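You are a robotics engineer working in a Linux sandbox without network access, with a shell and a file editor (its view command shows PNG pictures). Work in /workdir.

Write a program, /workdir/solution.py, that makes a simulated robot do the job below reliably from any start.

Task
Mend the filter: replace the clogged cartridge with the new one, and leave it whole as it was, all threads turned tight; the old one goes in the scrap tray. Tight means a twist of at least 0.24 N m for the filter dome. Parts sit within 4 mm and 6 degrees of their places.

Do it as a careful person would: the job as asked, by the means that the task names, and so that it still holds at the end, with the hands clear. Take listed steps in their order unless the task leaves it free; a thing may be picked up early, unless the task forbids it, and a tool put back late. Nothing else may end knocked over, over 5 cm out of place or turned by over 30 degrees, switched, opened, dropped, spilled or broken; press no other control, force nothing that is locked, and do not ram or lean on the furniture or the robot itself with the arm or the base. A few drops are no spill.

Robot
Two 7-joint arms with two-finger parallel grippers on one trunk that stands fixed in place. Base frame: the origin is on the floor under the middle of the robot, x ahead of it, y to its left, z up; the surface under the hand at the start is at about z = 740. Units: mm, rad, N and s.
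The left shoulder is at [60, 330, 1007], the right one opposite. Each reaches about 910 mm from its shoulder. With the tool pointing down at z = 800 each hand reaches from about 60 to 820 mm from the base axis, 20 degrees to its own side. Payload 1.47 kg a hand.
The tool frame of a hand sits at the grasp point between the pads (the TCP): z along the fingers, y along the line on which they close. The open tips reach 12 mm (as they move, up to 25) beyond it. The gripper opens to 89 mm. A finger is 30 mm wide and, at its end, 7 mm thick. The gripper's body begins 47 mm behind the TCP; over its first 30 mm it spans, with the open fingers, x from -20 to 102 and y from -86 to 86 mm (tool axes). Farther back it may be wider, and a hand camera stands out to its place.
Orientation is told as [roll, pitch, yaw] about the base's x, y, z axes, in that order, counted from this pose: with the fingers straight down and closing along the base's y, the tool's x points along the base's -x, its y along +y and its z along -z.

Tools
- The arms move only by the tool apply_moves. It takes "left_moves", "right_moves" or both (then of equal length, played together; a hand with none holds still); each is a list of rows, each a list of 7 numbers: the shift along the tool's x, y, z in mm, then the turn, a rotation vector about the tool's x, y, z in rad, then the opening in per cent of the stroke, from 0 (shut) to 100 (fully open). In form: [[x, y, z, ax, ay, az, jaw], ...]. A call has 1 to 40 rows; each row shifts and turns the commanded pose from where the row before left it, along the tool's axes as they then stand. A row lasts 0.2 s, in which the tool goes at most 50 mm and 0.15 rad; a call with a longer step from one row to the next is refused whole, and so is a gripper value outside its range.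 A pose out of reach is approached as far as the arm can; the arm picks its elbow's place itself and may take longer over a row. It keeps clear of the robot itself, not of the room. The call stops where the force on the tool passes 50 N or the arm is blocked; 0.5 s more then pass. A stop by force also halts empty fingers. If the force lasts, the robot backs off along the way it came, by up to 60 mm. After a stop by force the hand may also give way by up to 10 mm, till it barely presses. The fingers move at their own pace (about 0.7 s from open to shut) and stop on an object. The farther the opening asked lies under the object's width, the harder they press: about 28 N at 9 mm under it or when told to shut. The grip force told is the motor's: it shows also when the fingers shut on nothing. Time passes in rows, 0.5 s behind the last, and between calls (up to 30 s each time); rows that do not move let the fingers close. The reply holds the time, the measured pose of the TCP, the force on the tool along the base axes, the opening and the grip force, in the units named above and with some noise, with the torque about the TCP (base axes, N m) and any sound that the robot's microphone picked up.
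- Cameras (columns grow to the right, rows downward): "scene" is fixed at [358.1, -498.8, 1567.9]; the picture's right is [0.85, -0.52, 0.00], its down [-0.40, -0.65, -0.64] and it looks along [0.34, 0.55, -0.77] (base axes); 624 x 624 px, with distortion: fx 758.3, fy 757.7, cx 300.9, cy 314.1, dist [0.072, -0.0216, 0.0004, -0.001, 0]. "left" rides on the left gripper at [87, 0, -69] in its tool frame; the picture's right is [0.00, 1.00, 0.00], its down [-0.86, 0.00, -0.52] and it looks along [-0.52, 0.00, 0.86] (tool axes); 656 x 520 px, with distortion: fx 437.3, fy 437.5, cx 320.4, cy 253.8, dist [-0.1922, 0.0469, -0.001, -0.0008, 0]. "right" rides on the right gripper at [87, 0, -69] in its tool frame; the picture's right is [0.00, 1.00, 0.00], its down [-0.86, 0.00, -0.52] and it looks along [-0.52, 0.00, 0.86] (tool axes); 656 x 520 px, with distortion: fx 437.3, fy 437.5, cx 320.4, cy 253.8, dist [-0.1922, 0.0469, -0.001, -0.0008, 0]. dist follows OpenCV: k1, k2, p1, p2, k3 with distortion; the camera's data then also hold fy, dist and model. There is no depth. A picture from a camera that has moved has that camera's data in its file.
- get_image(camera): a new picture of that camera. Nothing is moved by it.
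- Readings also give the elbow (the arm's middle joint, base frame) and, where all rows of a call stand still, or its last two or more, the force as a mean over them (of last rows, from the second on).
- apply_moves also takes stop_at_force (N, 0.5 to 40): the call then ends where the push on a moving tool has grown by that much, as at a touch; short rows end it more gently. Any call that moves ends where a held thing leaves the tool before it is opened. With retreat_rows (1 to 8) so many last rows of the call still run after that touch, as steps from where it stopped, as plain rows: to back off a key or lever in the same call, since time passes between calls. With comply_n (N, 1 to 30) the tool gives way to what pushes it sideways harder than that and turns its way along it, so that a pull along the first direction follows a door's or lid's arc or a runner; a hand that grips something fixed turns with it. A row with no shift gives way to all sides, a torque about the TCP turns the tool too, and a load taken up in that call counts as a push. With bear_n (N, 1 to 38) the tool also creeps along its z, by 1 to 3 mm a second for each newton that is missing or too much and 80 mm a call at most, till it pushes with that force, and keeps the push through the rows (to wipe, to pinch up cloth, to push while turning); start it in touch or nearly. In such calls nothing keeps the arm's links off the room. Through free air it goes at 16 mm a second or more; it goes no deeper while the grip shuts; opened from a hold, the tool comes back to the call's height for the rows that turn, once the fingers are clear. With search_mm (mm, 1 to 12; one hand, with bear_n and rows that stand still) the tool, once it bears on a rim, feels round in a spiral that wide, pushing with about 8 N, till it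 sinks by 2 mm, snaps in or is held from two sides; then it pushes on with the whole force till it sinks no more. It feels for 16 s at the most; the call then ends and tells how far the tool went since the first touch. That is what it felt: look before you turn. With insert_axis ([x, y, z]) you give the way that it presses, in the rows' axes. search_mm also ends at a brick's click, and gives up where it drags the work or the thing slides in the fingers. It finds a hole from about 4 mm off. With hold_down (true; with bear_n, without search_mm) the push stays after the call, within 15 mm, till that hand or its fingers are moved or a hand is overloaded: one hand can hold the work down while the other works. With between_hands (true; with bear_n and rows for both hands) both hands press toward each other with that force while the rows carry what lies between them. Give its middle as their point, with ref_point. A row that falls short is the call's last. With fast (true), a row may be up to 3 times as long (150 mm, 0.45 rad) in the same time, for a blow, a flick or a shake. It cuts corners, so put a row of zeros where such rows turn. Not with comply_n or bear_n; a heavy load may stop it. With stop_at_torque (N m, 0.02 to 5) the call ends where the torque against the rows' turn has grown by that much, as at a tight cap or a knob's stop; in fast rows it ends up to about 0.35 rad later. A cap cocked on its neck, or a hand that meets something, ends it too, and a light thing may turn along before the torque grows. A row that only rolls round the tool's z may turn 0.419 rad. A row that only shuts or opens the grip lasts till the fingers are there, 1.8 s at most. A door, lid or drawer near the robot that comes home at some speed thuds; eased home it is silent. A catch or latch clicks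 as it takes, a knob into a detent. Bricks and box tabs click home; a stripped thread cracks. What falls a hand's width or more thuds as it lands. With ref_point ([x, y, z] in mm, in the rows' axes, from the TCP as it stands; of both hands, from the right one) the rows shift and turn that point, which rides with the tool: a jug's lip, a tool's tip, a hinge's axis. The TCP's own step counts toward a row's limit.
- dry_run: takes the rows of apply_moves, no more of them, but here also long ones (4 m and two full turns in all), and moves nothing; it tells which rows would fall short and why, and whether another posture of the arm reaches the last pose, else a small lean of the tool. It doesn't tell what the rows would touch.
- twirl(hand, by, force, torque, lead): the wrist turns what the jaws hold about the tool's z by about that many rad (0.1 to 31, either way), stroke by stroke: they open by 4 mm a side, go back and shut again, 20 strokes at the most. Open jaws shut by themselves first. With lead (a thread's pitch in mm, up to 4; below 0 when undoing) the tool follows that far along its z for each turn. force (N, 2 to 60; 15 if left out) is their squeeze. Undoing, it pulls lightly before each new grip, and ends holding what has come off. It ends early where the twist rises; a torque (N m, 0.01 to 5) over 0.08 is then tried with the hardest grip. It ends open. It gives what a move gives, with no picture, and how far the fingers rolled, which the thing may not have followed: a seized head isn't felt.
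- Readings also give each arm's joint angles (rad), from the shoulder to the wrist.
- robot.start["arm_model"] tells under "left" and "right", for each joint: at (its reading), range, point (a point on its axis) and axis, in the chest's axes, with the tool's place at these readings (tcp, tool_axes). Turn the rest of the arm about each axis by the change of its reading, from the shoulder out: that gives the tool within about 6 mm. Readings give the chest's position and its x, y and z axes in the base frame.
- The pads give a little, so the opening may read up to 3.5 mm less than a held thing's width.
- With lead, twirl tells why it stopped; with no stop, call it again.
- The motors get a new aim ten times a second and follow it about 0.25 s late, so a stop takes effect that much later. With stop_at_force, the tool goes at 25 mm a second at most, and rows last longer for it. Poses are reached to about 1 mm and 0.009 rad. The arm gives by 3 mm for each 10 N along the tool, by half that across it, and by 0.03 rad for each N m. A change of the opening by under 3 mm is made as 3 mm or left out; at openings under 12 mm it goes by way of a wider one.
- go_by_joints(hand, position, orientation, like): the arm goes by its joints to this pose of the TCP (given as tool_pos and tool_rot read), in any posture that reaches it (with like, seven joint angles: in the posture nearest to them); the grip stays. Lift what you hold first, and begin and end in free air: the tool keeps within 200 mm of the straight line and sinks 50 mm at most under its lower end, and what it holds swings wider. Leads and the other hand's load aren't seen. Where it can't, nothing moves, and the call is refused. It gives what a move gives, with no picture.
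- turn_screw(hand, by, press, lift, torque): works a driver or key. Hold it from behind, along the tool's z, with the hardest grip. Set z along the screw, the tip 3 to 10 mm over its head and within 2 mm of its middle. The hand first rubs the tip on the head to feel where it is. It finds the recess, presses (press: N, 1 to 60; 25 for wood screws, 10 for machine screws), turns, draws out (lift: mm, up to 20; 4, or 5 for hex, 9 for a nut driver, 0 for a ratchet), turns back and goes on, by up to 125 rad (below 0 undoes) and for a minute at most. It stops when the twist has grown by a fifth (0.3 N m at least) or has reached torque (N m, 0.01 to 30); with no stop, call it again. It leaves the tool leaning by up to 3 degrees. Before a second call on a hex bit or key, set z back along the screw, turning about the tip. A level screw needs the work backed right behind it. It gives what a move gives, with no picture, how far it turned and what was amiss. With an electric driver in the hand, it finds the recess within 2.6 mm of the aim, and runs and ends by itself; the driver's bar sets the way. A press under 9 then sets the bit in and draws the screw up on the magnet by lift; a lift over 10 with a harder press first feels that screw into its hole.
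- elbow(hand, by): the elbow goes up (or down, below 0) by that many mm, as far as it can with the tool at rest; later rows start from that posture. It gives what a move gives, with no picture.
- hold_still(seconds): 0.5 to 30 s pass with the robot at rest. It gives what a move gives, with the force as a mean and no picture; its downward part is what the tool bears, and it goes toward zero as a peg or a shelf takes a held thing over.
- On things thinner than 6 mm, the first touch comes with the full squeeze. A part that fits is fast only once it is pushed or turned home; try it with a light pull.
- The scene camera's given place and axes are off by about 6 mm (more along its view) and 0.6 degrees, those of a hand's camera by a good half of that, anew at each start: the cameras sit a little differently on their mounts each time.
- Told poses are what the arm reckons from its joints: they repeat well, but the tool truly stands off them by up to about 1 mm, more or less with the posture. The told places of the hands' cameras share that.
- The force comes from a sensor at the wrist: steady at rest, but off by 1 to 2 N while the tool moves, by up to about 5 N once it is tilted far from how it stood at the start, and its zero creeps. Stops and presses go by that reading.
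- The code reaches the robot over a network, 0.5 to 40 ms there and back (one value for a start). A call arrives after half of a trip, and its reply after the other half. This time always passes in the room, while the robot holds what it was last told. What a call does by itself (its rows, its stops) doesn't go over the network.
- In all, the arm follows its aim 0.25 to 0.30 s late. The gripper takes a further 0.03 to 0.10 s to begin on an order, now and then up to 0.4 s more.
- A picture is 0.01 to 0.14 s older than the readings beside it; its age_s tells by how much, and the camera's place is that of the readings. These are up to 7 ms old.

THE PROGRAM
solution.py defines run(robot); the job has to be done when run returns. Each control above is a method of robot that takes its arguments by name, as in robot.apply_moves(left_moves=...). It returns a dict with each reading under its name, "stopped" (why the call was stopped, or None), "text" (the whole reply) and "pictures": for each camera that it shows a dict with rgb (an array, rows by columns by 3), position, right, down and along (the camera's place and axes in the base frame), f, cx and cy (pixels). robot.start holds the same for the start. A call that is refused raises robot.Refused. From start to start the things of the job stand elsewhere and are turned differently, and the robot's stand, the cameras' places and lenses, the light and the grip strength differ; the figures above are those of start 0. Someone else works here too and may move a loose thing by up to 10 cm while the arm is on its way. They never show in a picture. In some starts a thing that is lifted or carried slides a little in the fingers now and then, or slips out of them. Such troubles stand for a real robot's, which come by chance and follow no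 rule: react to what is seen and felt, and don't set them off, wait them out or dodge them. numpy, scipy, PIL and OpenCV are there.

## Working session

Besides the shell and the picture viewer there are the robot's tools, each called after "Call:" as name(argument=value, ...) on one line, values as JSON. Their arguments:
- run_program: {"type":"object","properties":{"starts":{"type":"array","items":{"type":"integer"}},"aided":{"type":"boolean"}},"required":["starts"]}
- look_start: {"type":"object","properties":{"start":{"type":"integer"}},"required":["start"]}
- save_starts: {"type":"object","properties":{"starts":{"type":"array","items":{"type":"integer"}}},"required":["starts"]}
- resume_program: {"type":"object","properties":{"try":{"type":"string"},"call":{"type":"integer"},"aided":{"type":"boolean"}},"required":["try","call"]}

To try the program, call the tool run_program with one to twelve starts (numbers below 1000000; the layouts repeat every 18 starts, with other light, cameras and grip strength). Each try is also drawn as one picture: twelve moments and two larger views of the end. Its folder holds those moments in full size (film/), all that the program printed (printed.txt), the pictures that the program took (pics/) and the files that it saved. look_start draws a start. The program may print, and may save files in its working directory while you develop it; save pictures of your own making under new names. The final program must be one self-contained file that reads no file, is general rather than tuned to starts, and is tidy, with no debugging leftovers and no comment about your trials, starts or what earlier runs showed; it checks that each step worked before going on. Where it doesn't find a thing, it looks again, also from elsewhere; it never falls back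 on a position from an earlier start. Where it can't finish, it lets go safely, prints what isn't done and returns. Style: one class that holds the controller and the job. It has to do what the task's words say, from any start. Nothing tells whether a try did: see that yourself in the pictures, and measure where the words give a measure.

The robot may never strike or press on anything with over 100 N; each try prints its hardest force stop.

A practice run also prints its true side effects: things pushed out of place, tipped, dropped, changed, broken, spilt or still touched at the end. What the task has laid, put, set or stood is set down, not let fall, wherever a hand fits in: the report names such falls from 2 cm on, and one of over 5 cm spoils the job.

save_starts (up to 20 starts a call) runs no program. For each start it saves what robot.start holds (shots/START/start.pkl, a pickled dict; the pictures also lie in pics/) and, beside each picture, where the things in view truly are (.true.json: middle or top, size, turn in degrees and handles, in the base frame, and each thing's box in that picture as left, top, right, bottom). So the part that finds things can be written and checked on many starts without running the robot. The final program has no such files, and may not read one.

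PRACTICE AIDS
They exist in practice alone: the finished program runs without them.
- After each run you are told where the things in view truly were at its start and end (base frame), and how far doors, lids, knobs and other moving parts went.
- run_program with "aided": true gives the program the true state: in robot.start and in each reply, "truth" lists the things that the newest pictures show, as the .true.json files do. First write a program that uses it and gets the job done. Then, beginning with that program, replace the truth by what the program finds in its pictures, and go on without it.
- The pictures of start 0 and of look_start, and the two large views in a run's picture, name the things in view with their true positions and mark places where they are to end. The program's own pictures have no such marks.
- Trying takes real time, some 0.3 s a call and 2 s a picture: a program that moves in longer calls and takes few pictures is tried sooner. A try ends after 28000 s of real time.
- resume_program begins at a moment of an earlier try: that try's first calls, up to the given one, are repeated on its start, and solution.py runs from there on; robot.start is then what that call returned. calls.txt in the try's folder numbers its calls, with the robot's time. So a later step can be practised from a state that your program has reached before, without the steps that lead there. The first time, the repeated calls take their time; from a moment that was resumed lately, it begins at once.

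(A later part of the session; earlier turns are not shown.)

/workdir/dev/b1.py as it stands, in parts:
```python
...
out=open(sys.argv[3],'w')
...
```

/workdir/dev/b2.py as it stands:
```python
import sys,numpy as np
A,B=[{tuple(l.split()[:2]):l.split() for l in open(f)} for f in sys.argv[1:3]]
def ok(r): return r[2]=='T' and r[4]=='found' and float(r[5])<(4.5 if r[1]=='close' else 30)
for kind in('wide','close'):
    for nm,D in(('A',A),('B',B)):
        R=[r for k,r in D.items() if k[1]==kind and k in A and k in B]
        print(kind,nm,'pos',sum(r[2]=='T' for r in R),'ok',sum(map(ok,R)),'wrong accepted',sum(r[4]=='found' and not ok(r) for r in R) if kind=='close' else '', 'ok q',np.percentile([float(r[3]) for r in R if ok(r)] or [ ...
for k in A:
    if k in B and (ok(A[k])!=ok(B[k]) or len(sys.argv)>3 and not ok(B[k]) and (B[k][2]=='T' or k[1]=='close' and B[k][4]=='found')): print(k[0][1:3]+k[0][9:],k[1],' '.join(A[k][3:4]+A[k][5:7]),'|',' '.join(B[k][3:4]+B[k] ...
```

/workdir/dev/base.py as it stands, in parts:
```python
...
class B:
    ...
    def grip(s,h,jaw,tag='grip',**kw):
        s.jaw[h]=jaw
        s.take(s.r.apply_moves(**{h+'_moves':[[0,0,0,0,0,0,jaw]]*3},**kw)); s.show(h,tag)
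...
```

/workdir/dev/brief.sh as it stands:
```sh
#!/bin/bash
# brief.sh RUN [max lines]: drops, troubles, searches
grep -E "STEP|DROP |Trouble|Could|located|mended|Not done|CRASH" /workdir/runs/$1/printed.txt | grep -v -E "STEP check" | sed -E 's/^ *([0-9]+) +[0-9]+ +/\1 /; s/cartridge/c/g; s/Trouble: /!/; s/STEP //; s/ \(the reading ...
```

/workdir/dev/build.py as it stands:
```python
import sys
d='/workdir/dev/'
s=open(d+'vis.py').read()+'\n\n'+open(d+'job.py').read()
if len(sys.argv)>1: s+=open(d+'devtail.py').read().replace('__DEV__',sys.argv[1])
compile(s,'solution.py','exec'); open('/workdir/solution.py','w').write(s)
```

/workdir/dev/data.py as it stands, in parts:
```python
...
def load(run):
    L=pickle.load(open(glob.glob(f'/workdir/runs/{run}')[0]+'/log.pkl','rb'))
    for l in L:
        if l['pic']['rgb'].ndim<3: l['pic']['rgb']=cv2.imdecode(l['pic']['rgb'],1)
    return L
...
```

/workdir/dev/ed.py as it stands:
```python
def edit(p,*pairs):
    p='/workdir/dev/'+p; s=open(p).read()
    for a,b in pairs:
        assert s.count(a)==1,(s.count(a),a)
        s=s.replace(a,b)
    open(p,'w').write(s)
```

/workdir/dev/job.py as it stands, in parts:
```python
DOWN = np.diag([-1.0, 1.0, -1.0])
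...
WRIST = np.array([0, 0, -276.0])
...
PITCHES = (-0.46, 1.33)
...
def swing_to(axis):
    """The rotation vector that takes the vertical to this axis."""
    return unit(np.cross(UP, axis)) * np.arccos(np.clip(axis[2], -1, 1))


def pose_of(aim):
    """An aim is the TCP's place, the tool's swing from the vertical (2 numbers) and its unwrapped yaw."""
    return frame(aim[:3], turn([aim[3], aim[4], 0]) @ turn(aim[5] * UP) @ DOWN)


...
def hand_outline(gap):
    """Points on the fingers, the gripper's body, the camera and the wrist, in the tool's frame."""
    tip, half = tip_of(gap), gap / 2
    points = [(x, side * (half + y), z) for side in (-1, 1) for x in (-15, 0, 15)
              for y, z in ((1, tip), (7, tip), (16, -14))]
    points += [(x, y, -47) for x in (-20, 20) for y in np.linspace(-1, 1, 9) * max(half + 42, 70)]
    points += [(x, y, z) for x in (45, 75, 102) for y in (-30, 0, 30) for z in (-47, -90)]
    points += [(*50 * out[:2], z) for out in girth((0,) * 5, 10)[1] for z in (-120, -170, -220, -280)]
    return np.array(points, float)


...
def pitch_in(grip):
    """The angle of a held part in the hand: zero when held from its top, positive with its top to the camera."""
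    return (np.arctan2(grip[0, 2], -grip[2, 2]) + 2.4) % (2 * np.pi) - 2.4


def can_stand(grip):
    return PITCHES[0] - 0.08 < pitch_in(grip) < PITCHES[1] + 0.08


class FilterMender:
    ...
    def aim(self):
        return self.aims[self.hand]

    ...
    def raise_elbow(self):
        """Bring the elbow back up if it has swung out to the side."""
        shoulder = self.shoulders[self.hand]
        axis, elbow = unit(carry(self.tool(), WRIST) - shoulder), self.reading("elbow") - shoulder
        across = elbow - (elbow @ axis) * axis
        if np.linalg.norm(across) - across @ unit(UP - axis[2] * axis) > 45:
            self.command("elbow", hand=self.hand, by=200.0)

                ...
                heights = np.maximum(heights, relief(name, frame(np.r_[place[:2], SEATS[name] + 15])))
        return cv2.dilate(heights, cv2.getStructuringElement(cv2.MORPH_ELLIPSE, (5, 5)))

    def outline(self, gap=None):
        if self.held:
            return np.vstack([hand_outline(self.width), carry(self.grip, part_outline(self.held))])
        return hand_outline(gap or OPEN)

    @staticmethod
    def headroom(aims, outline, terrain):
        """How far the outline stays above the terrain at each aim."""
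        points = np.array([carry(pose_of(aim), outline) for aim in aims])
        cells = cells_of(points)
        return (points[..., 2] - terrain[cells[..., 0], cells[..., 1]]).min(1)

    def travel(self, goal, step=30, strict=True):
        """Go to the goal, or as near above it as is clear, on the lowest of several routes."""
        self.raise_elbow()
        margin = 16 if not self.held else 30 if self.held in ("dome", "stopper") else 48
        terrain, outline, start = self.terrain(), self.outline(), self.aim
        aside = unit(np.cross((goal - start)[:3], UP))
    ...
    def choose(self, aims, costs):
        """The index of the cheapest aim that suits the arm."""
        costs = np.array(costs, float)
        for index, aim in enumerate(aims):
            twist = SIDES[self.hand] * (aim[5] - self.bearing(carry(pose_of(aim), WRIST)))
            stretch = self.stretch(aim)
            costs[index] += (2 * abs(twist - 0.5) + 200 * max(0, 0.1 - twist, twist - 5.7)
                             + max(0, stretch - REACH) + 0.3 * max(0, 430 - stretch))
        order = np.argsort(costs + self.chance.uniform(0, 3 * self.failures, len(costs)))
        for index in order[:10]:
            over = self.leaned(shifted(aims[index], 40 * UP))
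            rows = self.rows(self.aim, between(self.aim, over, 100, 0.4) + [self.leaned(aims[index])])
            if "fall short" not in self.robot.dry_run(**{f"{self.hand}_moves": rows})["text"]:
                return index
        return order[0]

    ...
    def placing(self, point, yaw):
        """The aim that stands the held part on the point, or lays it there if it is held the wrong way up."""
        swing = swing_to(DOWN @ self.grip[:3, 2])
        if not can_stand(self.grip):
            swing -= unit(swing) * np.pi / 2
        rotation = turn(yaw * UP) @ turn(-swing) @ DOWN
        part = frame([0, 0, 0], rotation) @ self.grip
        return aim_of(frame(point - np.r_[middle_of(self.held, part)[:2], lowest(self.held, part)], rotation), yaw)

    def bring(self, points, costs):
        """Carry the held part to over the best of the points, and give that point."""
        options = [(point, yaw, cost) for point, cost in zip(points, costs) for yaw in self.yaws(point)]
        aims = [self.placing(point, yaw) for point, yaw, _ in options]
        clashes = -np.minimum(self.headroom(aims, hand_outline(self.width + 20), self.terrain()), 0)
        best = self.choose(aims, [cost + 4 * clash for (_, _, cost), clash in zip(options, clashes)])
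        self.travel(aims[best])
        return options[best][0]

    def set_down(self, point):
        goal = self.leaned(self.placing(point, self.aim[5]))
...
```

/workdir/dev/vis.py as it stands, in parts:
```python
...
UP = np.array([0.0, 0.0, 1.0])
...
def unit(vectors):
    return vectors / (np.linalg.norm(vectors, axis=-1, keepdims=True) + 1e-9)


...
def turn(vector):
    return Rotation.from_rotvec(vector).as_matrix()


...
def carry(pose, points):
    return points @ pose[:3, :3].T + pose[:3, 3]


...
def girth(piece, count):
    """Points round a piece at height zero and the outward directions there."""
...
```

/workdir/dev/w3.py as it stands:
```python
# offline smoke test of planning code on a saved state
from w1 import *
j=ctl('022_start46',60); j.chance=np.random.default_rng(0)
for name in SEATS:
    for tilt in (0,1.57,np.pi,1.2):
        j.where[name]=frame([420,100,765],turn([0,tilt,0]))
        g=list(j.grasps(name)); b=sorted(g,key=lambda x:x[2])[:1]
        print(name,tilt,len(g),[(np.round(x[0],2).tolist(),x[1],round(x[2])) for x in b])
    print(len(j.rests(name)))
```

```bash
cd /workdir
python3 - <<'E'
import glob,re,os
tot=0;carr={}
for d in sorted(glob.glob('runs/0*_start*')):
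    if int(d[5:8])<16 or not os.path.exists(d+'/printed.txt'): continue
    L=open(d+'/printed.txt').read().split('\n'); step='';dev=False;out=[];n=0
    for l in L:
        m=re.search(r'STEP (.*)',l)
        if m:
            step=m.group(1);dev=False
            if step.split()[0] in('mount','clear_away','scrap'): n+=1; carr[step]=carr.get(step,0)+1
        if 'DEV DROP' in l and 'fake' not in l and 'DROPS' not in l: dev=True
        if 'slipped out' in l and not dev: out.append('%s(#%d)'%(step,n))
    if n>2: print(d[5:],n,out)
print(carr)
E
```

```text
016_start0 7 []
016_start1 6 []
016_start9 7 []
020_start11 6 []
020_start13 11 ['scrap old cartridge(#3)', 'mount stopper(#11)']
020_start2 7 []
020_start3 6 []
020_start4 8 ['mount cage(#6)']
020_start5 9 ['scrap old cartridge(#4)']
021_start13 7 []
021_start4 7 ['clear_away dome(#1)']
021_start5 7 []
021_start6 6 []
021_start7 6 []
021_start8 6 []
022_start46 6 []
022_start48 6 []
022_start50 9 ['scrap old cartridge(#4)', 'mount dome(#8)']
022_start51 7 []
022_start52 6 []
022_start53 6 []
023_start54 14 []
023_start55 36 ['mount new cartridge(#12)']
023_start56 14 []
023_start57 20 []
023_start58 5 []
023_start60 15 []
023_start61 11 []
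029_start62 17 []
029_start63 20 []
029_start64 9 []
029_start65 12 []
029_start66 15 ['mount dome(#13)']
029_start67 9 []
033_start68 22 []
033_start69 8 []
033_start70 19 ['mount stopper(#11)']
033_start71 7 []
033_start72 10 ['clear_away dome(#1)']
033_start73 7 []
{'clear_away dome': 53, 'clear_away cage': 49, 'scrap old cartridge': 74, 'mount new cartridge': 51, 'mount cage': 88, 'mount dome': 42, 'mount stopper': 51, 'clear_away stopper': 16}
```

```bash
cd /workdir && python3 dev/build.py "dict(verbose=1,resume=('033_start70',208),cap=520)"
```

```text
(no output)
```

Call:
resume_program(try="033_start70", call=208, aided=true)

```text
start 70: the program ran to its end; ended at 860 s after 205 calls; force stops 1, the hardest at 54 N; side effects: none; picture: runs/034_start70/film.png
truly, at the start (base frame, mm): water filter middle [597.0, -54.0, 810.0], turned -58.0 degrees; new cartridge middle [619.0, 299.0, 794.0], turned 67.0 degrees; cartridge cage middle [566.0, -19.0, 816.0], turned -58.0 degrees; filter dome middle [566.0, -19.0, 841.0], turned -58.0 degrees; clogged cartridge middle [566.0, -19.0, 814.0], turned -58.0 degrees; scrap top [565.0, -295.0, 744.0], turned -97.0 degrees
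truly, at the end (base frame, mm): water filter middle [575.0, -55.0, 810.0], turned -38.0 degrees; new cartridge middle [534.0, -34.0, 814.0], turned 41.0 degrees; cartridge cage middle [536.0, -34.0, 816.0], turned -124.0 degrees; filter dome middle [534.0, -33.0, 841.0], turned -178.0 degrees; clogged cartridge middle [565.0, -297.0, 794.0], turned -86.0 degrees; scrap top [566.0, -295.0, 744.0], turned -97.0 degrees; bottom letter boxes door middle [547.0, -606.0, 1070.0], turned to 0.0 degrees (shut 0.0, open 105.0); network plug middle [566.0, -438.0, 746.0], turned 90.0 degrees; network plug middle [566.0, -482.0, 746.0], turned 90.0 degrees; power plug middle [568.0, -538.0, 745.0], turned 90.0 degrees; scrap tray middle [566.0, -295.0, 760.0], turned -97.0 degrees; power plug middle [568.0, -582.0, 745.0], turned 90.0 degrees; blue network lead middle [698.0, -460.0, 743.0]; black power lead middle [698.0, -560.0, 742.0]
truly, parts that move: bottom letter boxes door turns from 0 (shut) to 105 (open) degrees: 0 at the start, 0 to 0 on the way, 0 at the end
```

```bash
cd /workdir && grep -v -E "best_fit|STEP check|sees (dome|new)" runs/034_start70/printed.txt | grep -v "  travel" | cut -c1-185 | head -90
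```

```text
DEV DROPS {} {}
 208     0 STEP mount stopper
 211   454   pic0 sees stopper True sh 0.61/0.72 ag 1.00 at [448.0, 179.7, 766.8] tilt 175.8 moved [1.2, -0.3, -2.0] ERR [0.3, 0.7, -1.1] tilt 176/180
 212   456   feel [447.8, 179.1, 783.1] short 0.6 F [-0.2, 1.4, -0.1] 
 213   456   pic1 sees stopper True sh 0.65/0.74 ag 0.81 at [448.6, 180.3, 766.7] tilt 175.8 moved [0.6, 0.6, -0.0] ERR [1.0, 1.3, -1.1] tilt 176/180
 217   462   shut 13.7 [447.7, 179.8, 782.2, 0.32, -0.08, 1.33] F [-0.5, 1.3, -0.5]
 218   463   feel [447.9, 179.4, 795.2] short 1.1 F [-0.7, 1.3, -0.7] foot [448.1, 180.1, 779.7]
 220   465   pic2 sees stopper True sh 0.49/0.86 ag 0.74 at [447.1, 175.1, 802.7] tilt 175.8 moved [-1.3, -5.0, 4.5] ERR [-0.6, -3.9, 3.9] tilt 176/180
 223   470   pic3 sees stopper True sh 0.84/0.85 ag 0.71 at [449.3, 165.5, 796.2] tilt 90.1 moved [0.7, -0.6, -0.0] ERR [4.5, 0.5, 4.2] tilt 90/86
 225   473   feel [459.6, 166.9, 772.2] short 31.9 F [0.4, 0.7, 6.1] foot [449.0, 166.1, 777.4]
 226   474   feel [460.9, 167.4, 772.5] short 32.3 F [-0.3, 0.3, 3.2] foot [450.3, 166.6, 777.7]
Trouble: something is in the way under the stopper
 226   474 RECOVER
 230   482   pic4 sees stopper False sh 0.31/0.31 ag 0.76 at [399.2, 362.3, 795.0] tilt 89.7 moved [0.0, 0.0, 0.0] ERR [-2.4, 3.0, 23.1] tilt 90/93
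      [231 apply_moves] the left forearm leant on something, up to 72 N | stopped in row 18 (left hand): the arm was blocked (forearm on something outside); the commanded pose is now th
 231   489     cmd apply_moves at [393.9, 326.9, 794.1, 0.95, -0.85, 2.06] miss [-0.663, 8.448, 4.4, -0.33, 0.029, 0.004] F [-1.2, 4.6, -0.1] T [-0.18, -0.06, -0.58] gap 13.7 elbow [7.0
      [232 apply_moves] the left forearm leant on something, up to 16 N
Could not set the part aside: the left arm was stopped: stopped in row 18 (left hand): the arm was blocked (forearm on something outside); the commanded pose is now the measured one
 236   500   pic5 sees stopper True sh 0.95/0.99 ag 0.67 at [414.6, 344.3, 846.8] tilt 90.3 moved [1.6, -0.5, 0.0] ERR [0.6, -0.8, -0.3] tilt 90/95
 238   505   feel [433.3, 347.8, 799.0] short 57.8 F [-0.7, 3.1, 3.1] foot [413.1, 345.8, 803.2]
      [240 apply_moves] left hand out of reach, approached as far as the arm can: row 3 (row 3: the arm is stretched; short by 8.0 mm and 0.0 rad)
      [241 apply_moves] stopped in row 1 (left hand): the force on the tool passed its limit at 54 N (the readings are from after the stop); the commanded pose is now the measured one
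 241   510     cmd apply_moves at [476.8, 335.8, 812.6, 0.56, 1.4, 3.81] miss [8.2, 1.9, 11.9, -0.006, -0.038, -0.034] F [0.7, 2.2, 5.2] T [-0.33, -0.63, 0.35] gap 85.6 elbow [346.0, 27
 242   511     cmd apply_moves at [473.7, 336.0, 812.4, 0.54, 1.41, 3.85] miss [5.1, 2.1, 11.7, -0.024, -0.026, -0.001] F [-15.2, 12.0, 45.7] T [-1.95, -1.51, 0.01] gap 81.6 elbow [344.
Could not set the part aside: the left arm was stopped: stopped in row 1 (left hand): the force on the tool passed its limit at 54 N (the readings are from after the stop); the commande
 243   519     cmd apply_moves at [561.1, -23.6, 883.7, 0.04, 0.04, -0.11] miss [-5.033, -4.685, -29.392, 0.039, 0.04, -0.003] F [-0.7, -0.1, -0.3] T [0.01, -0.08, -0.02] gap 88.8 elbow
 244   519   pic6 sees base False sh 0.19/0.19 ag 0.57 at [566.1, -18.9, 739.8] tilt 0.0 moved [0.0, 0.0, 0.0] ERR [22.5, 1.1, -0.2] tilt 0/0
 244   519  locate base
 254   540  located base True pic11 [533.7, -33.9, 739.5] ERR [0.3, -0.9, -0.5] tilt 0/0
 258   547   pic13 sees cage True sh 0.67/0.71 ag 0.58 at [535.9, -33.8, 765.6] tilt 0.0 moved [4.0, 0.5, 0.0] ERR [-0.0, -0.8, 0.2] tilt 0/0
 260   552   pic14 sees stopper False sh 0.00/0.00 ag 0.00 at [413.1, 345.8, 803.2] tilt 90.3 moved [0.0, 0.0, 0.0] 
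 260   552  locate stopper
 270   572  located stopper True pic19 [399.5, 255.8, 768.8] 
 270   572 STEP mount stopper
 273   579   pic20 sees stopper True sh 0.64/0.68 ag 0.86 at [400.5, 255.6, 768.8] tilt 176.9 moved [1.0, -0.2, 0.0] 
 274   582   feel [399.1, 255.3, 784.5] short 0.7 F [-0.4, 1.4, 0.4] 
 275   582   pic21 sees stopper True sh 0.43/0.63 ag 0.85 at [397.9, 257.3, 765.8] tilt 178.3 moved [-2.6, 1.7, -3.0] 
 279   587   shut 13.7 [398.0, 256.9, 781.3, 0.2, 0.41, 2.69] F [-0.9, 1.6, 1.2]
 280   588   feel [398.2, 257.0, 793.9] short 0.6 F [-0.6, 1.1, 0.6] foot [398.0, 257.2, 778.4]
 282   590   pic22 sees stopper True sh 0.52/0.77 ag 0.87 at [398.8, 256.3, 799.2] tilt 179.8 moved [1.0, -1.0, 1.4] ERR [-1.1, 0.2, -0.7] tilt 180/180
 285   594   pic23 sees stopper True sh 0.55/0.74 ag 0.78 at [382.3, 360.6, 797.8] tilt 89.3 moved [-0.3, 2.4, 3.6] ERR [-0.3, 1.0, 1.0] tilt 89/88
 287   599   feel [379.6, 374.4, 764.1] short 18.8 F [-0.9, -3.5, 0.5] foot [382.3, 359.2, 764.3]
 291   604   pic24 sees stopper True sh 0.24/0.62 ag 0.81 at [380.8, 367.3, 755.8] tilt 90.0 moved [-1.5, 8.1, -8.4] ERR [-0.8, 1.6, 1.8] tilt 90/94
 291   604 STEP mount stopper
 294   608   pic25 sees stopper True sh 0.64/0.91 ag 0.94 at [381.2, 364.8, 754.0] tilt 90.0 moved [0.5, -2.5, -1.8] ERR [-0.3, -0.9, -0.0] tilt 90/94
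 295   611   feel [387.6, 328.0, 770.0] short 0.8 F [-0.9, 2.4, 0.0] 
 296   611   pic26 sees stopper True sh 0.48/0.71 ag 0.43 at [381.5, 364.4, 754.5] tilt 89.6 moved [0.3, -0.3, 0.6] ERR [-0.2, -1.2, 0.6] tilt 90/94
 299   615   shut 27.1 [387.5, 328.1, 771.3, 0.45, 0.08, 1.75] F [-1.3, 2.3, 0.0]
 300   616   feel [387.5, 328.0, 783.7] short 0.4 F [-1.1, 2.3, 0.3] foot [381.2, 364.3, 766.9]
 302   618   pic27 sees stopper True sh 0.91/0.95 ag 0.45 at [381.0, 363.1, 783.0] tilt 89.6 moved [0.6, -1.0, -0.1] ERR [0.3, -2.6, 0.1] tilt 90/94
      [304 apply_moves] stopped in row 16 (left hand): the held thing left the tool; the commanded pose is now the measured one
 305   626     cmd apply_moves at [534.7, 89.7, 851.2, -0.69, -0.04, 1.67] miss [-0.019, 107.063, -82.647, 0.408, 0.043, 0.023] F [-0.9, -2.4, -0.2] T [0.26, -0.08, 0.08] gap 0.0 elbow 
Trouble: the stopper slipped out of the fingers
 305   626 RECOVER
 310   636   pic28 sees base True sh 0.64/0.64 ag 0.80 at [533.8, -33.8, 739.5] tilt 0.0 moved [0.0, 0.1, 0.0] ERR [0.3, -0.7, -0.5] tilt 0/0
 314   641   pic30 sees cage True sh 0.65/0.68 ag 0.58 at [535.8, -33.9, 765.6] tilt 0.0 moved [-0.2, -0.2, 0.0] ERR [-0.2, -0.9, 0.3] tilt 0/0
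 316   643   pic31 sees stopper False sh 0.22/0.22 ag 0.00 at [535.8, -33.9, 850.6] tilt 0.0 moved [0.0, 0.0, 0.0] ERR [-137.1, -79.9, 112.5] tilt 0/63
 316   643  locate stopper
 326   663  located stopper True pic36 [662.6, 51.3, 745.4] ERR [0.3, -0.8, -0.2] tilt 63/63
 326   663 STEP mount stopper
 329   671   pic37 sees stopper True sh 0.73/0.74 ag 1.00 at [662.7, 51.5, 745.4] tilt 62.5 moved [0.1, 0.2, 0.0] ERR [0.4, -0.6, -0.2] tilt 63/63
 330   673   feel [682.2, 40.0, 769.9] short 0.6 F [-0.8, -0.4, -0.6] 
 331   673   pic38 sees stopper True sh 0.59/0.75 ag 0.69 at [663.6, 51.1, 746.6] tilt 62.5 moved [0.9, -0.4, 1.1] ERR [1.3, -1.0, 1.0] tilt 63/63
 334   677   shut 27.6 [683.0, 40.3, 771.0, -0.15, -0.26, 2.62] F [-1.2, -0.5, -0.6]
 335   678   feel [683.2, 39.5, 782.5] short 1.0 F [-0.8, -0.5, -1.0] foot [663.9, 50.5, 758.1]
 337   680   pic39 sees stopper True sh 0.56/0.78 ag 0.68 at [662.8, 51.5, 773.7] tilt 62.5 moved [-1.5, 0.6, -1.8] ERR [-0.5, 0.4, 0.1] tilt 63/63
 340   685   pic40 sees stopper True sh 0.54/0.81 ag 0.63 at [535.3, -34.1, 895.7] tilt 0.0 moved [0.4, -0.8, -1.7] ERR [0.3, -0.1, 0.5] tilt 0/1
 340   685   pic40 sees base False sh 0.00/0.00 ag 0.26 at [533.8, -33.8, 739.5] tilt 0.0 moved [0.0, 0.0, 0.0] ERR [0.3, -0.7, -0.5] tilt 0/0
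 340   685   pic40 sees cage True sh 0.89/0.90 ag 0.32 at [536.2, -33.9, 765.6] tilt 0.0 moved [0.4, 0.0, -0.0] ERR [0.2, -0.9, 0.3] tilt 0/0
 341   687   feel [535.9, -23.3, 899.9] short 1.3 F [-1.2, -3.2, 0.4] foot [536.7, -34.7, 868.9]
 345   693   feel [535.3, -22.7, 886.2] short 9.1 F [-1.9, -3.0, 1.1] foot [536.2, -34.2, 855.3]
 349   698   pic41 sees stopper True sh 0.66/0.79 ag 1.00 at [535.1, -33.1, 853.6] tilt 0.0 moved [-1.1, 1.1, -1.7] ERR [0.1, 0.9, 0.4] tilt 0/1
 349   698 STEP press stopper
 351   703   pic42 sees stopper True sh 0.86/0.89 ag 0.96 at [534.3, -34.2, 853.6] tilt 0.0 moved [-0.8, -1.1, -0.0] ERR [-0.7, -0.2, 0.4] tilt 0/1
 352   705   shut 0.0 [535.1, -33.0, 941.4, 0.0, 0.0, -0.15] F [-0.7, 0.2, -0.5]
 356   711   feel [534.5, -34.6, 903.3] short 13.7 F [-0.6, 0.2, -0.7] 
 360   716   pic43 sees stopper True sh 0.94/0.95 ag 0.94 at [535.0, -34.6, 850.6] tilt 0.0 moved [-1.3, -0.7, -0.0] ERR [-0.0, -0.6, -0.5] tilt 0/1
 360   716 STEP mount dome
 364   722   feel [414.5, -89.9, 897.0] short 0.5 F [-0.4, 0.1, -0.4] 
 366   724   shut 37.6 [414.6, -89.9, 897.5, 0.0, 0.0, -0.37] F [-0.3, 0.5, 0.0]
 367   725   feel [414.1, -89.7, 909.6] short 0.5 F [-0.5, 0.4, -1.8] foot [413.7, -89.5, 752.1]
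 372   732   pic47 sees base True sh 0.75/0.75 ag 0.81 at [533.7, -33.9, 739.5] tilt 0.0 moved [-0.0, -0.1, -0.0] ERR [0.3, -1.0, -0.5] tilt 0/0
 373   738   feel [533.7, -33.6, 939.7] short 1.4 F [-0.6, 0.5, -2.0] foot [533.4, -35.3, 782.0]
 377   743   feel [533.7, -32.5, 932.1] short 14.7 F [1.6, -2.4, -2.6] foot [533.2, -34.0, 774.4]
 381   747 STEP tighten
 383   754   pic49 sees base True sh 0.60/0.60 ag 0.73 at [534.6, -32.6, 739.5] tilt 0.0 moved [0.9, 1.3, 0.0] ERR [0.6, -0.6, -0.5] tilt 0/0
 384   757   feel [534.0, -33.8, 931.6] short 0.4 F [-0.6, 0.0, -0.7] 
 385   757   pic50 sees base True sh 0.62/0.62 ag 0.82 at [534.0, -33.5, 739.5] tilt 0.0 moved [-0.6, -0.9, -0.0] ERR [0.1, -1.3, -0.6] tilt 0/0
 386   759   shut 37.6 [533.6, -33.3, 932.3, 0.0, 0.0, 3.95] F [-2.4, 1.6, -0.1]
 390   778   shut 37.6 [533.8, -32.8, 927.9, 0.0, 0.0, 3.95] F [-2.4, 1.6, 0.1]
```

```bash
cd /workdir && grep -E "  travel|cmd|elbow|forearm" runs/034_start70/printed.txt | head -18 | cut -c1-330; echo; grep -h "  travel" runs/0{29,33}_start*/printed.txt | python3 -c "
import sys,re,numpy as np
for l in sys.stdin:
    m=re.search(r'travel (\w+) (\[.*?\]) .*elbow (\[.*?\])',l); a=eval(m.group(2)); e=eval(m.group(3))
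    if np.hypot(a[3],a[4])>0.75 or e[2]<1000: print(m.group(1),np.round(a,1).tolist(),'sw %.2f'%np.hypot(a[3],a[4]),e)
" | head -50; python3 -c "
import pickle; s=pickle.load(open('/workdir/shots/0/start.pkl','rb')); print([j['range'] for j in s['arm_model']['left']['joints']] if isinstance(s['arm_model']['left'],dict) and 'joints' in s['arm_model']['left'] else s['arm_model']['left'])"
```

```text
 210   454   travel left [443.5, 165.9, 825.8, 0.32, -0.08, 1.33] goal z 827 elbow [144.0, 297.0, 1291.0] q7 -0.9
 219   465   travel left [448.2, 179.4, 813.7, 0.32, -0.08, 1.33] goal z 805 elbow [151.0, 298.0, 1289.0] q7 -0.9
 222   470   travel left [459.2, 166.9, 791.0, -0.11, 1.31, 0.09] goal z 748 elbow [357.0, 318.0, 1026.0] q7 -2.6
 229   482   travel left [394.4, 371.7, 789.7, -1.16, -0.62, 2.06] goal z 748 elbow [154.0, 485.0, 1243.0] q7 -2.9
      [231 apply_moves] the left forearm leant on something, up to 72 N | stopped in row 18 (left hand): the arm was blocked (forearm on something outside); the commanded pose is now the measured one
 231   489     cmd apply_moves at [393.9, 326.9, 794.1, 0.95, -0.85, 2.06] miss [-0.663, 8.448, 4.4, -0.33, 0.029, 0.004] F [-1.2, 4.6, -0.1] T [-0.18, -0.06, -0.58] gap 13.7 elbow [7.0, 39.0, 1043.0]
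      [232 apply_moves] the left forearm leant on something, up to 16 N
Could not set the part aside: the left arm was stopped: stopped in row 18 (left hand): the arm was blocked (forearm on something outside); the commanded pose is now the measured one
 235   500   travel left [433.2, 346.8, 842.6, 0.56, 1.45, 3.86] goal z 749 elbow [303.0, 159.0, 982.0] q7 0.0
 241   510     cmd apply_moves at [476.8, 335.8, 812.6, 0.56, 1.4, 3.81] miss [8.2, 1.9, 11.9, -0.006, -0.038, -0.034] F [0.7, 2.2, 5.2] T [-0.33, -0.63, 0.35] gap 85.6 elbow [346.0, 272.0, 948.0]
 242   511     cmd apply_moves at [473.7, 336.0, 812.4, 0.54, 1.41, 3.85] miss [5.1, 2.1, 11.7, -0.024, -0.026, -0.001] F [-15.2, 12.0, 45.7] T [-1.95, -1.51, 0.01] gap 81.6 elbow [344.0, 257.0, 955.0]
 243   519     cmd apply_moves at [561.1, -23.6, 883.7, 0.04, 0.04, -0.11] miss [-5.033, -4.685, -29.392, 0.039, 0.04, -0.003] F [-0.7, -0.1, -0.3] T [0.01, -0.08, -0.02] gap 88.8 elbow [208.0, 175.0, 1213.0]
 243   519   travel left [561.1, -23.6, 883.7, 0.04, 0.04, -0.11] goal z 913 elbow [208.0, 175.0, 1213.0] q7 -2.8
 245   523   travel left [436.8, -5.3, 1019.8, 0.0, 0.0, -0.23] goal z 1020 elbow [114.0, 272.0, 1294.0] q7 -2.7
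 247   528   travel left [485.1, 2.5, 944.1, -0.18, -0.24, -0.16] goal z 944 elbow [111.0, 284.0, 1297.0] q7 -2.7
 249   533   travel left [525.7, -28.5, 925.6, 0.0, 0.0, 2.04] goal z 926 elbow [160.0, 179.0, 1243.0] q7 -0.6
 251   536   travel left [525.4, -28.9, 925.6, 0.0, 0.0, 0.94] goal z 926 elbow [168.0, 192.0, 1247.0] q7 -1.7
 253   540   travel left [525.1, -27.6, 926.4, 0.0, 0.0, -0.16] goal z 926 elbow [177.0, 207.0, 1251.0] q7 -2.7

left [382.1, 177.9, 855.7, -0.9, 0.7, 1.0] sw 1.12 [213.0, 312.0, 1261.0]
left [575.5, -9.3, 931.8, 0.5, -1.2, 3.5] sw 1.30 [141.0, 163.0, 1240.0]
left [550.9, 176.5, 804.7, -0.9, 0.9, 0.8] sw 1.31 [347.0, 399.0, 1047.0]
left [433.8, 258.8, 858.0, -0.6, 0.8, 0.6] sw 1.05 [246.0, 477.0, 1187.0]
left [733.4, 223.3, 932.3, -0.7, -0.8, 2.4] sw 1.02 [244.0, 486.0, 1181.0]
left [500.0, 362.6, 804.4, -1.0, 0.1, 1.5] sw 1.02 [255.0, 403.0, 1220.0]
left [447.2, 252.7, 856.6, -0.3, 1.1, 0.3] sw 1.11 [303.0, 333.0, 1179.0]
right [382.6, -122.5, 862.0, 0.6, 1.1, -0.5] sw 1.25 [283.0, -417.0, 1184.0]
left [298.3, -123.1, 794.8, -0.1, -1.2, 3.1] sw 1.23 [-36.0, 123.0, 1198.0]
left [380.3, -123.1, 855.8, -1.1, 0.3, 1.3] sw 1.11 [147.0, 191.0, 1256.0]
left [371.3, 128.7, 854.4, 0.1, 1.1, -0.1] sw 1.11 [308.0, 335.0, 1172.0]
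left [454.3, 299.8, 876.8, -0.8, 0.9, 0.7] sw 1.23 [306.0, 325.0, 1174.0]
left [534.9, 235.2, 877.9, -1.1, 0.8, 0.9] sw 1.35 [342.0, 286.0, 1092.0]
left [530.5, 261.8, 875.3, -1.1, -0.0, 1.6] sw 1.11 [244.0, 291.0, 1237.0]
left [433.6, 360.0, 794.6, -0.8, 0.8, 0.8] sw 1.13 [180.0, 600.0, 974.0]
left [676.6, 108.6, 929.2, 0.4, -1.2, 3.5] sw 1.23 [100.0, 53.0, 1109.0]
left [533.2, 269.2, 802.1, -1.2, 0.4, 1.2] sw 1.23 [201.0, 590.0, 973.0]
left [689.8, 129.2, 933.3, -1.2, 0.3, 1.4] sw 1.20 [325.0, 439.0, 1087.0]
left [565.5, 154.8, 875.2, -0.8, 0.9, 0.8] sw 1.24 [343.0, 392.0, 1075.0]
left [456.7, 178.3, 791.5, -0.1, 1.3, 0.1] sw 1.28 [355.0, 349.0, 1042.0]
left [397.7, 384.4, 790.9, -1.1, -0.6, 2.1] sw 1.28 [122.0, 500.0, 1243.0]
left [573.7, 173.2, 792.1, -1.1, 0.6, 1.0] sw 1.28 [326.0, 445.0, 1074.0]
left [355.4, 36.6, 792.0, 0.6, -1.1, 3.7] sw 1.27 [199.0, 161.0, 1209.0]
left [572.0, -4.1, 931.4, -1.2, 0.6, 1.1] sw 1.37 [318.0, 354.0, 1153.0]
left [361.0, 500.0, 805.2, -1.1, -0.8, 2.2] sw 1.36 [138.0, 514.0, 1228.0]
left [428.9, -149.0, 874.0, -0.3, -1.2, 2.9] sw 1.24 [158.0, 194.0, 1253.0]
left [495.1, 211.7, 873.6, -0.9, 0.8, 0.8] sw 1.22 [277.0, 495.0, 1126.0]
left [619.2, 86.5, 930.2, -1.0, 0.6, 1.0] sw 1.16 [338.0, 359.0, 1109.0]
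right [371.4, -191.9, 848.1, 0.4, 1.2, -0.4] sw 1.25 [284.0, -378.0, 1197.0]
{'at': [0.66392, -0.37402, -0.28135, 2.1958, -0.10472, 1.3069, -2.71311], 'range': [[-3.05433, 3.05433], [-2.02458, 2.05949], [-3.05433, 3.05433], [-0.05236, 3.15905], [-3.05433, 3.05433], [-1.65806, 3.10669], [-3.05433, 3.05433]], 'point': [[60.0, 330.0, 0.0], [60.0, 330.0, 0.0], [-24.3, 396.0, 272.7], [21.6, 378.5, 291.2], [344.1, 240.2, 276.6], [344.1, 240.2, 276.6], [413.3, 208.5, 179.7]], 'axis': [[0.0, 0.0, -1.0], [0.6163, 0.7875, 0.0], [0.2878, -0.2252, -0.9309], [0.3885, 0.9159, -0.1015], [-0.8783, 0.4013, 0.2599], [0.4155, 0.9096, -0.0005], [-0.0007, 0.0009, 1.0]], 'slides': [False, False, False, False, False, False, False], 'tcp': [413.4, 208.4, 29.9], 'tool_axes': [[-1.0, 0.0, -0.0007], [0.0, 1.0, -0.0009], [0.0007, -0.0009, -1.0]]}
```

```bash
cd /workdir/dev && cat > e_.py <<'E'
from ed import edit
edit('job.py',
('''    points += [(*50 * out[:2], z) for out in girth((0,) * 5, 10)[1] for z in (-120, -170, -220, -280)]
''','''    points += [(*55 * out[:2], z) for out in girth((0,) * 5, 12)[1] for z in (-78, -120, -170, -220, -280)]
'''),
('''    @staticmethod
    def headroom(aims, outline, terrain):
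        """How far the outline stays above the terrain at each aim."""
        points = np.array([carry(pose_of(aim), outline) for aim in aims])
''','''    def forearm(self, pose):
        """Points under the forearm, with the elbow low and swung to either side."""
        wrist = carry(pose, WRIST)
        inward = (self.shoulders[self.hand] - wrist) / 2
        elbows = inward + np.outer([-200, -100, 0, 100, 200], unit(np.cross(inward, UP))) + 60 * UP
        return np.vstack([wrist + share * elbows - 55 * UP for share in (0.2, 0.4, 0.6, 0.8)])

    def headroom(self, aims, outline, terrain):
        """How far the outline and the forearm stay above the terrain at each aim."""
        points = np.array([np.vstack([carry(pose, outline), self.forearm(pose)]) for pose in map(pose_of, aims)])
'''),
('''        swing = swing_to(DOWN @ self.grip[:3, 2])
        if not can_stand(self.grip):
            swing -= unit(swing) * np.pi / 2
        rotation = turn(yaw * UP) @ turn(-swing) @ DOWN
''','''        lean = -swing_to(DOWN @ self.grip[:3, 2])
        if not can_stand(self.grip):
            pitch = pitch_in(self.grip)
            lean = [0, np.clip(pitch - np.sign(pitch) * np.pi / 2, PITCHES[0], 1.0), 0]
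        rotation = turn(yaw * UP) @ turn(lean) @ DOWN
'''),
('''        self.travel(aims[best])
        return options[best][0]
''','''        self.travel(aims[best])
        self.raise_elbow()
        return options[best][0]
'''),
('''+ 0.3 * max(0, 430 - stretch))''','''+ 0.5 * max(0, 430 - stretch))'''))
E
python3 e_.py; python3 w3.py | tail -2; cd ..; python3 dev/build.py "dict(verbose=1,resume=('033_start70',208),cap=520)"
```

```text
dome 1.2 65 [([520.66, 100.0, 804.13, -0.0, 0.33, -9.42], 71, 60)]
24
```

Call:
resume_program(try="033_start70", call=208, aided=true)

```text
start 70: the program ran to its end; ended at 751 s after 152 calls; force stops 0; side effects: none; picture: runs/035_start70/film.png
truly, at the start (base frame, mm): water filter middle [597.0, -54.0, 810.0], turned -58.0 degrees; new cartridge middle [619.0, 299.0, 794.0], turned 67.0 degrees; cartridge cage middle [566.0, -19.0, 816.0], turned -58.0 degrees; filter dome middle [566.0, -19.0, 841.0], turned -58.0 degrees; clogged cartridge middle [566.0, -19.0, 814.0], turned -58.0 degrees; scrap top [565.0, -295.0, 744.0], turned -97.0 degrees
truly, at the end (base frame, mm): water filter middle [598.0, -53.0, 810.0], turned -59.0 degrees; new cartridge middle [566.0, -19.0, 814.0], turned 43.0 degrees; cartridge cage middle [565.0, -18.0, 816.0], turned 3.0 degrees; filter dome middle [567.0, -18.0, 841.0], turned 119.0 degrees; clogged cartridge middle [565.0, -297.0, 794.0], turned -86.0 degrees; scrap top [566.0, -295.0, 744.0], turned -97.0 degrees; bottom letter boxes door middle [547.0, -606.0, 1070.0], turned to 0.0 degrees (shut 0.0, open 105.0); network plug middle [566.0, -438.0, 746.0], turned 90.0 degrees; network plug middle [566.0, -482.0, 746.0], turned 90.0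 degrees; power plug middle [568.0, -538.0, 745.0], turned 90.0 degrees; scrap tray middle [566.0, -295.0, 760.0], turned -97.0 degrees; power plug middle [568.0, -582.0, 745.0], turned 90.0 degrees; blue network lead middle [698.0, -460.0, 743.0]; black power lead middle [698.0, -560.0, 742.0]; steel dish middle [640.0, 282.0, 745.0], turned -144.0 degrees
truly, parts that move: bottom letter boxes door turns from 0 (shut) to 105 (open) degrees: 0 at the start, 0 to 0 on the way, 0 at the end
```

```bash
cd /workdir && dev/brief.sh 035_start70 40 1; grep -E "feel.*foot|  travel.*" runs/035_start70/printed.txt | head -24 | cut -c1-150
```

```text
208 mount stopper
229 mount stopper
250 mount stopper
273 mount dome
!the dome slipped out of the fingers
298 located dome True pic21 [414.9, -89.9, 740.0] ERR [-0.1, -0.9, 0.3] tilt 0/0
304 mount dome
328 tighten
359 end
The filter is mended.
 210   454   travel left [443.9, 166.6, 826.4, 0.32, -0.08, 1.33] goal z 827 elbow [143.0, 297.0, 1291.0] q7 -0.9
 218   463   feel [448.5, 179.7, 795.1] short 0.4 F [-0.7, 1.4, -0.5] foot [448.7, 180.4, 778.5]
 219   465   travel left [448.6, 179.6, 814.6, 0.32, -0.08, 1.33] goal z 805 elbow [150.0, 298.0, 1289.0] q7 -0.9
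 222   469   travel left [461.8, 167.0, 796.6, -0.09, 1.0, 0.09] goal z 762 elbow [332.0, 342.0, 1127.0] q7 -2.6
 225   474   feel [461.9, 167.4, 766.1] short 12.3 F [-0.2, 0.0, 2.4] foot [448.1, 166.1, 765.7]
 231   485   travel left [426.9, 160.0, 815.8, -0.0, -0.05, 3.12] goal z 816 elbow [115.0, 305.0, 1299.0] q7 0.4
 239   494   feel [426.6, 159.4, 778.6] short 0.7 F [-0.3, -0.3, -0.5] foot [454.6, 158.5, 770.2]
 240   496   travel left [426.5, 159.4, 796.4, -0.0, -0.05, 3.12] goal z 789 elbow [130.0, 301.0, 1295.0] q7 0.5
 243   500   travel left [430.7, 171.2, 797.3, 0.15, 0.05, 1.87] goal z 768 elbow [151.0, 296.0, 1288.0] q7 -0.7
 246   504   feel [431.8, 171.3, 768.6] short 9.1 F [-0.9, 0.5, 0.3] foot [439.4, 146.7, 754.7]
 252   516   travel left [425.2, 197.1, 813.2, -0.32, -0.09, 5.0] goal z 813 elbow [98.0, 317.0, 1302.0] q7 1.5
 259   523   feel [428.6, 185.7, 783.4] short 0.5 F [-0.5, -1.3, -0.7] foot [438.2, 152.0, 767.1]
 260   525   travel left [428.8, 185.6, 798.8, -0.32, -0.09, 5.0] goal z 793 elbow [117.0, 312.0, 1299.0] q7 1.5
 263   534   travel left [575.0, -6.9, 933.4, -0.89, 0.87, 0.8] goal z 899 elbow [350.0, 314.0, 1071.0] q7 -1.9
 265   536   feel [575.7, -8.1, 903.9] short 0.7 F [-0.9, -2.2, 1.6] foot [564.2, -19.9, 869.0]
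 269   542   feel [576.9, -7.2, 889.3] short 7.4 F [-0.6, -1.7, 3.0] foot [565.3, -19.1, 854.4]
 275   551   travel left [414.4, -88.0, 942.6, 0.0, 0.0, -0.07] goal z 942 elbow [187.0, 266.0, 1268.0] q7 -2.2
 283   560   feel [414.7, -89.4, 910.3] short 0.9 F [-0.7, -0.1, -1.9] foot [414.2, -89.7, 752.6]
 285   566   travel left [414.6, -90.1, 927.0, 0.0, 0.0, -0.07] goal z 920 elbow [194.0, 263.0, 1264.0] q7 -2.1
 289   574   travel left [299.7, -42.2, 1019.3, 0.0, 0.0, -0.5] goal z 1020 elbow [38.0, 294.0, 1302.0] q7 -2.8
 291   578   travel left [375.7, -44.9, 956.5, -0.23, -0.19, -0.37] goal z 955 elbow [50.0, 295.0, 1302.0] q7 -2.8
 293   582   travel left [408.0, -83.1, 937.9, 0.0, 0.0, 1.83] goal z 937 elbow [177.0, 264.0, 1273.0] q7 -0.3
 295   586   travel left [408.0, -83.2, 937.5, 0.0, 0.0, 0.73] goal z 937 elbow [190.0, 272.0, 1268.0] q7 -1.3
 297   589   travel left [408.6, -83.1, 936.6, 0.0, 0.0, -0.37] goal z 937 elbow [209.0, 286.0, 1261.0] q7 -2.4
```

```bash
cd /workdir && python3 dev/build.py "dict(verbose=1,drops=1,fakes=2,steps=['clear_away dome','clear_away cage','scrap old cartridge','mount new cartridge','mount dome'],cap=700)"
```

```text
(no output)
```

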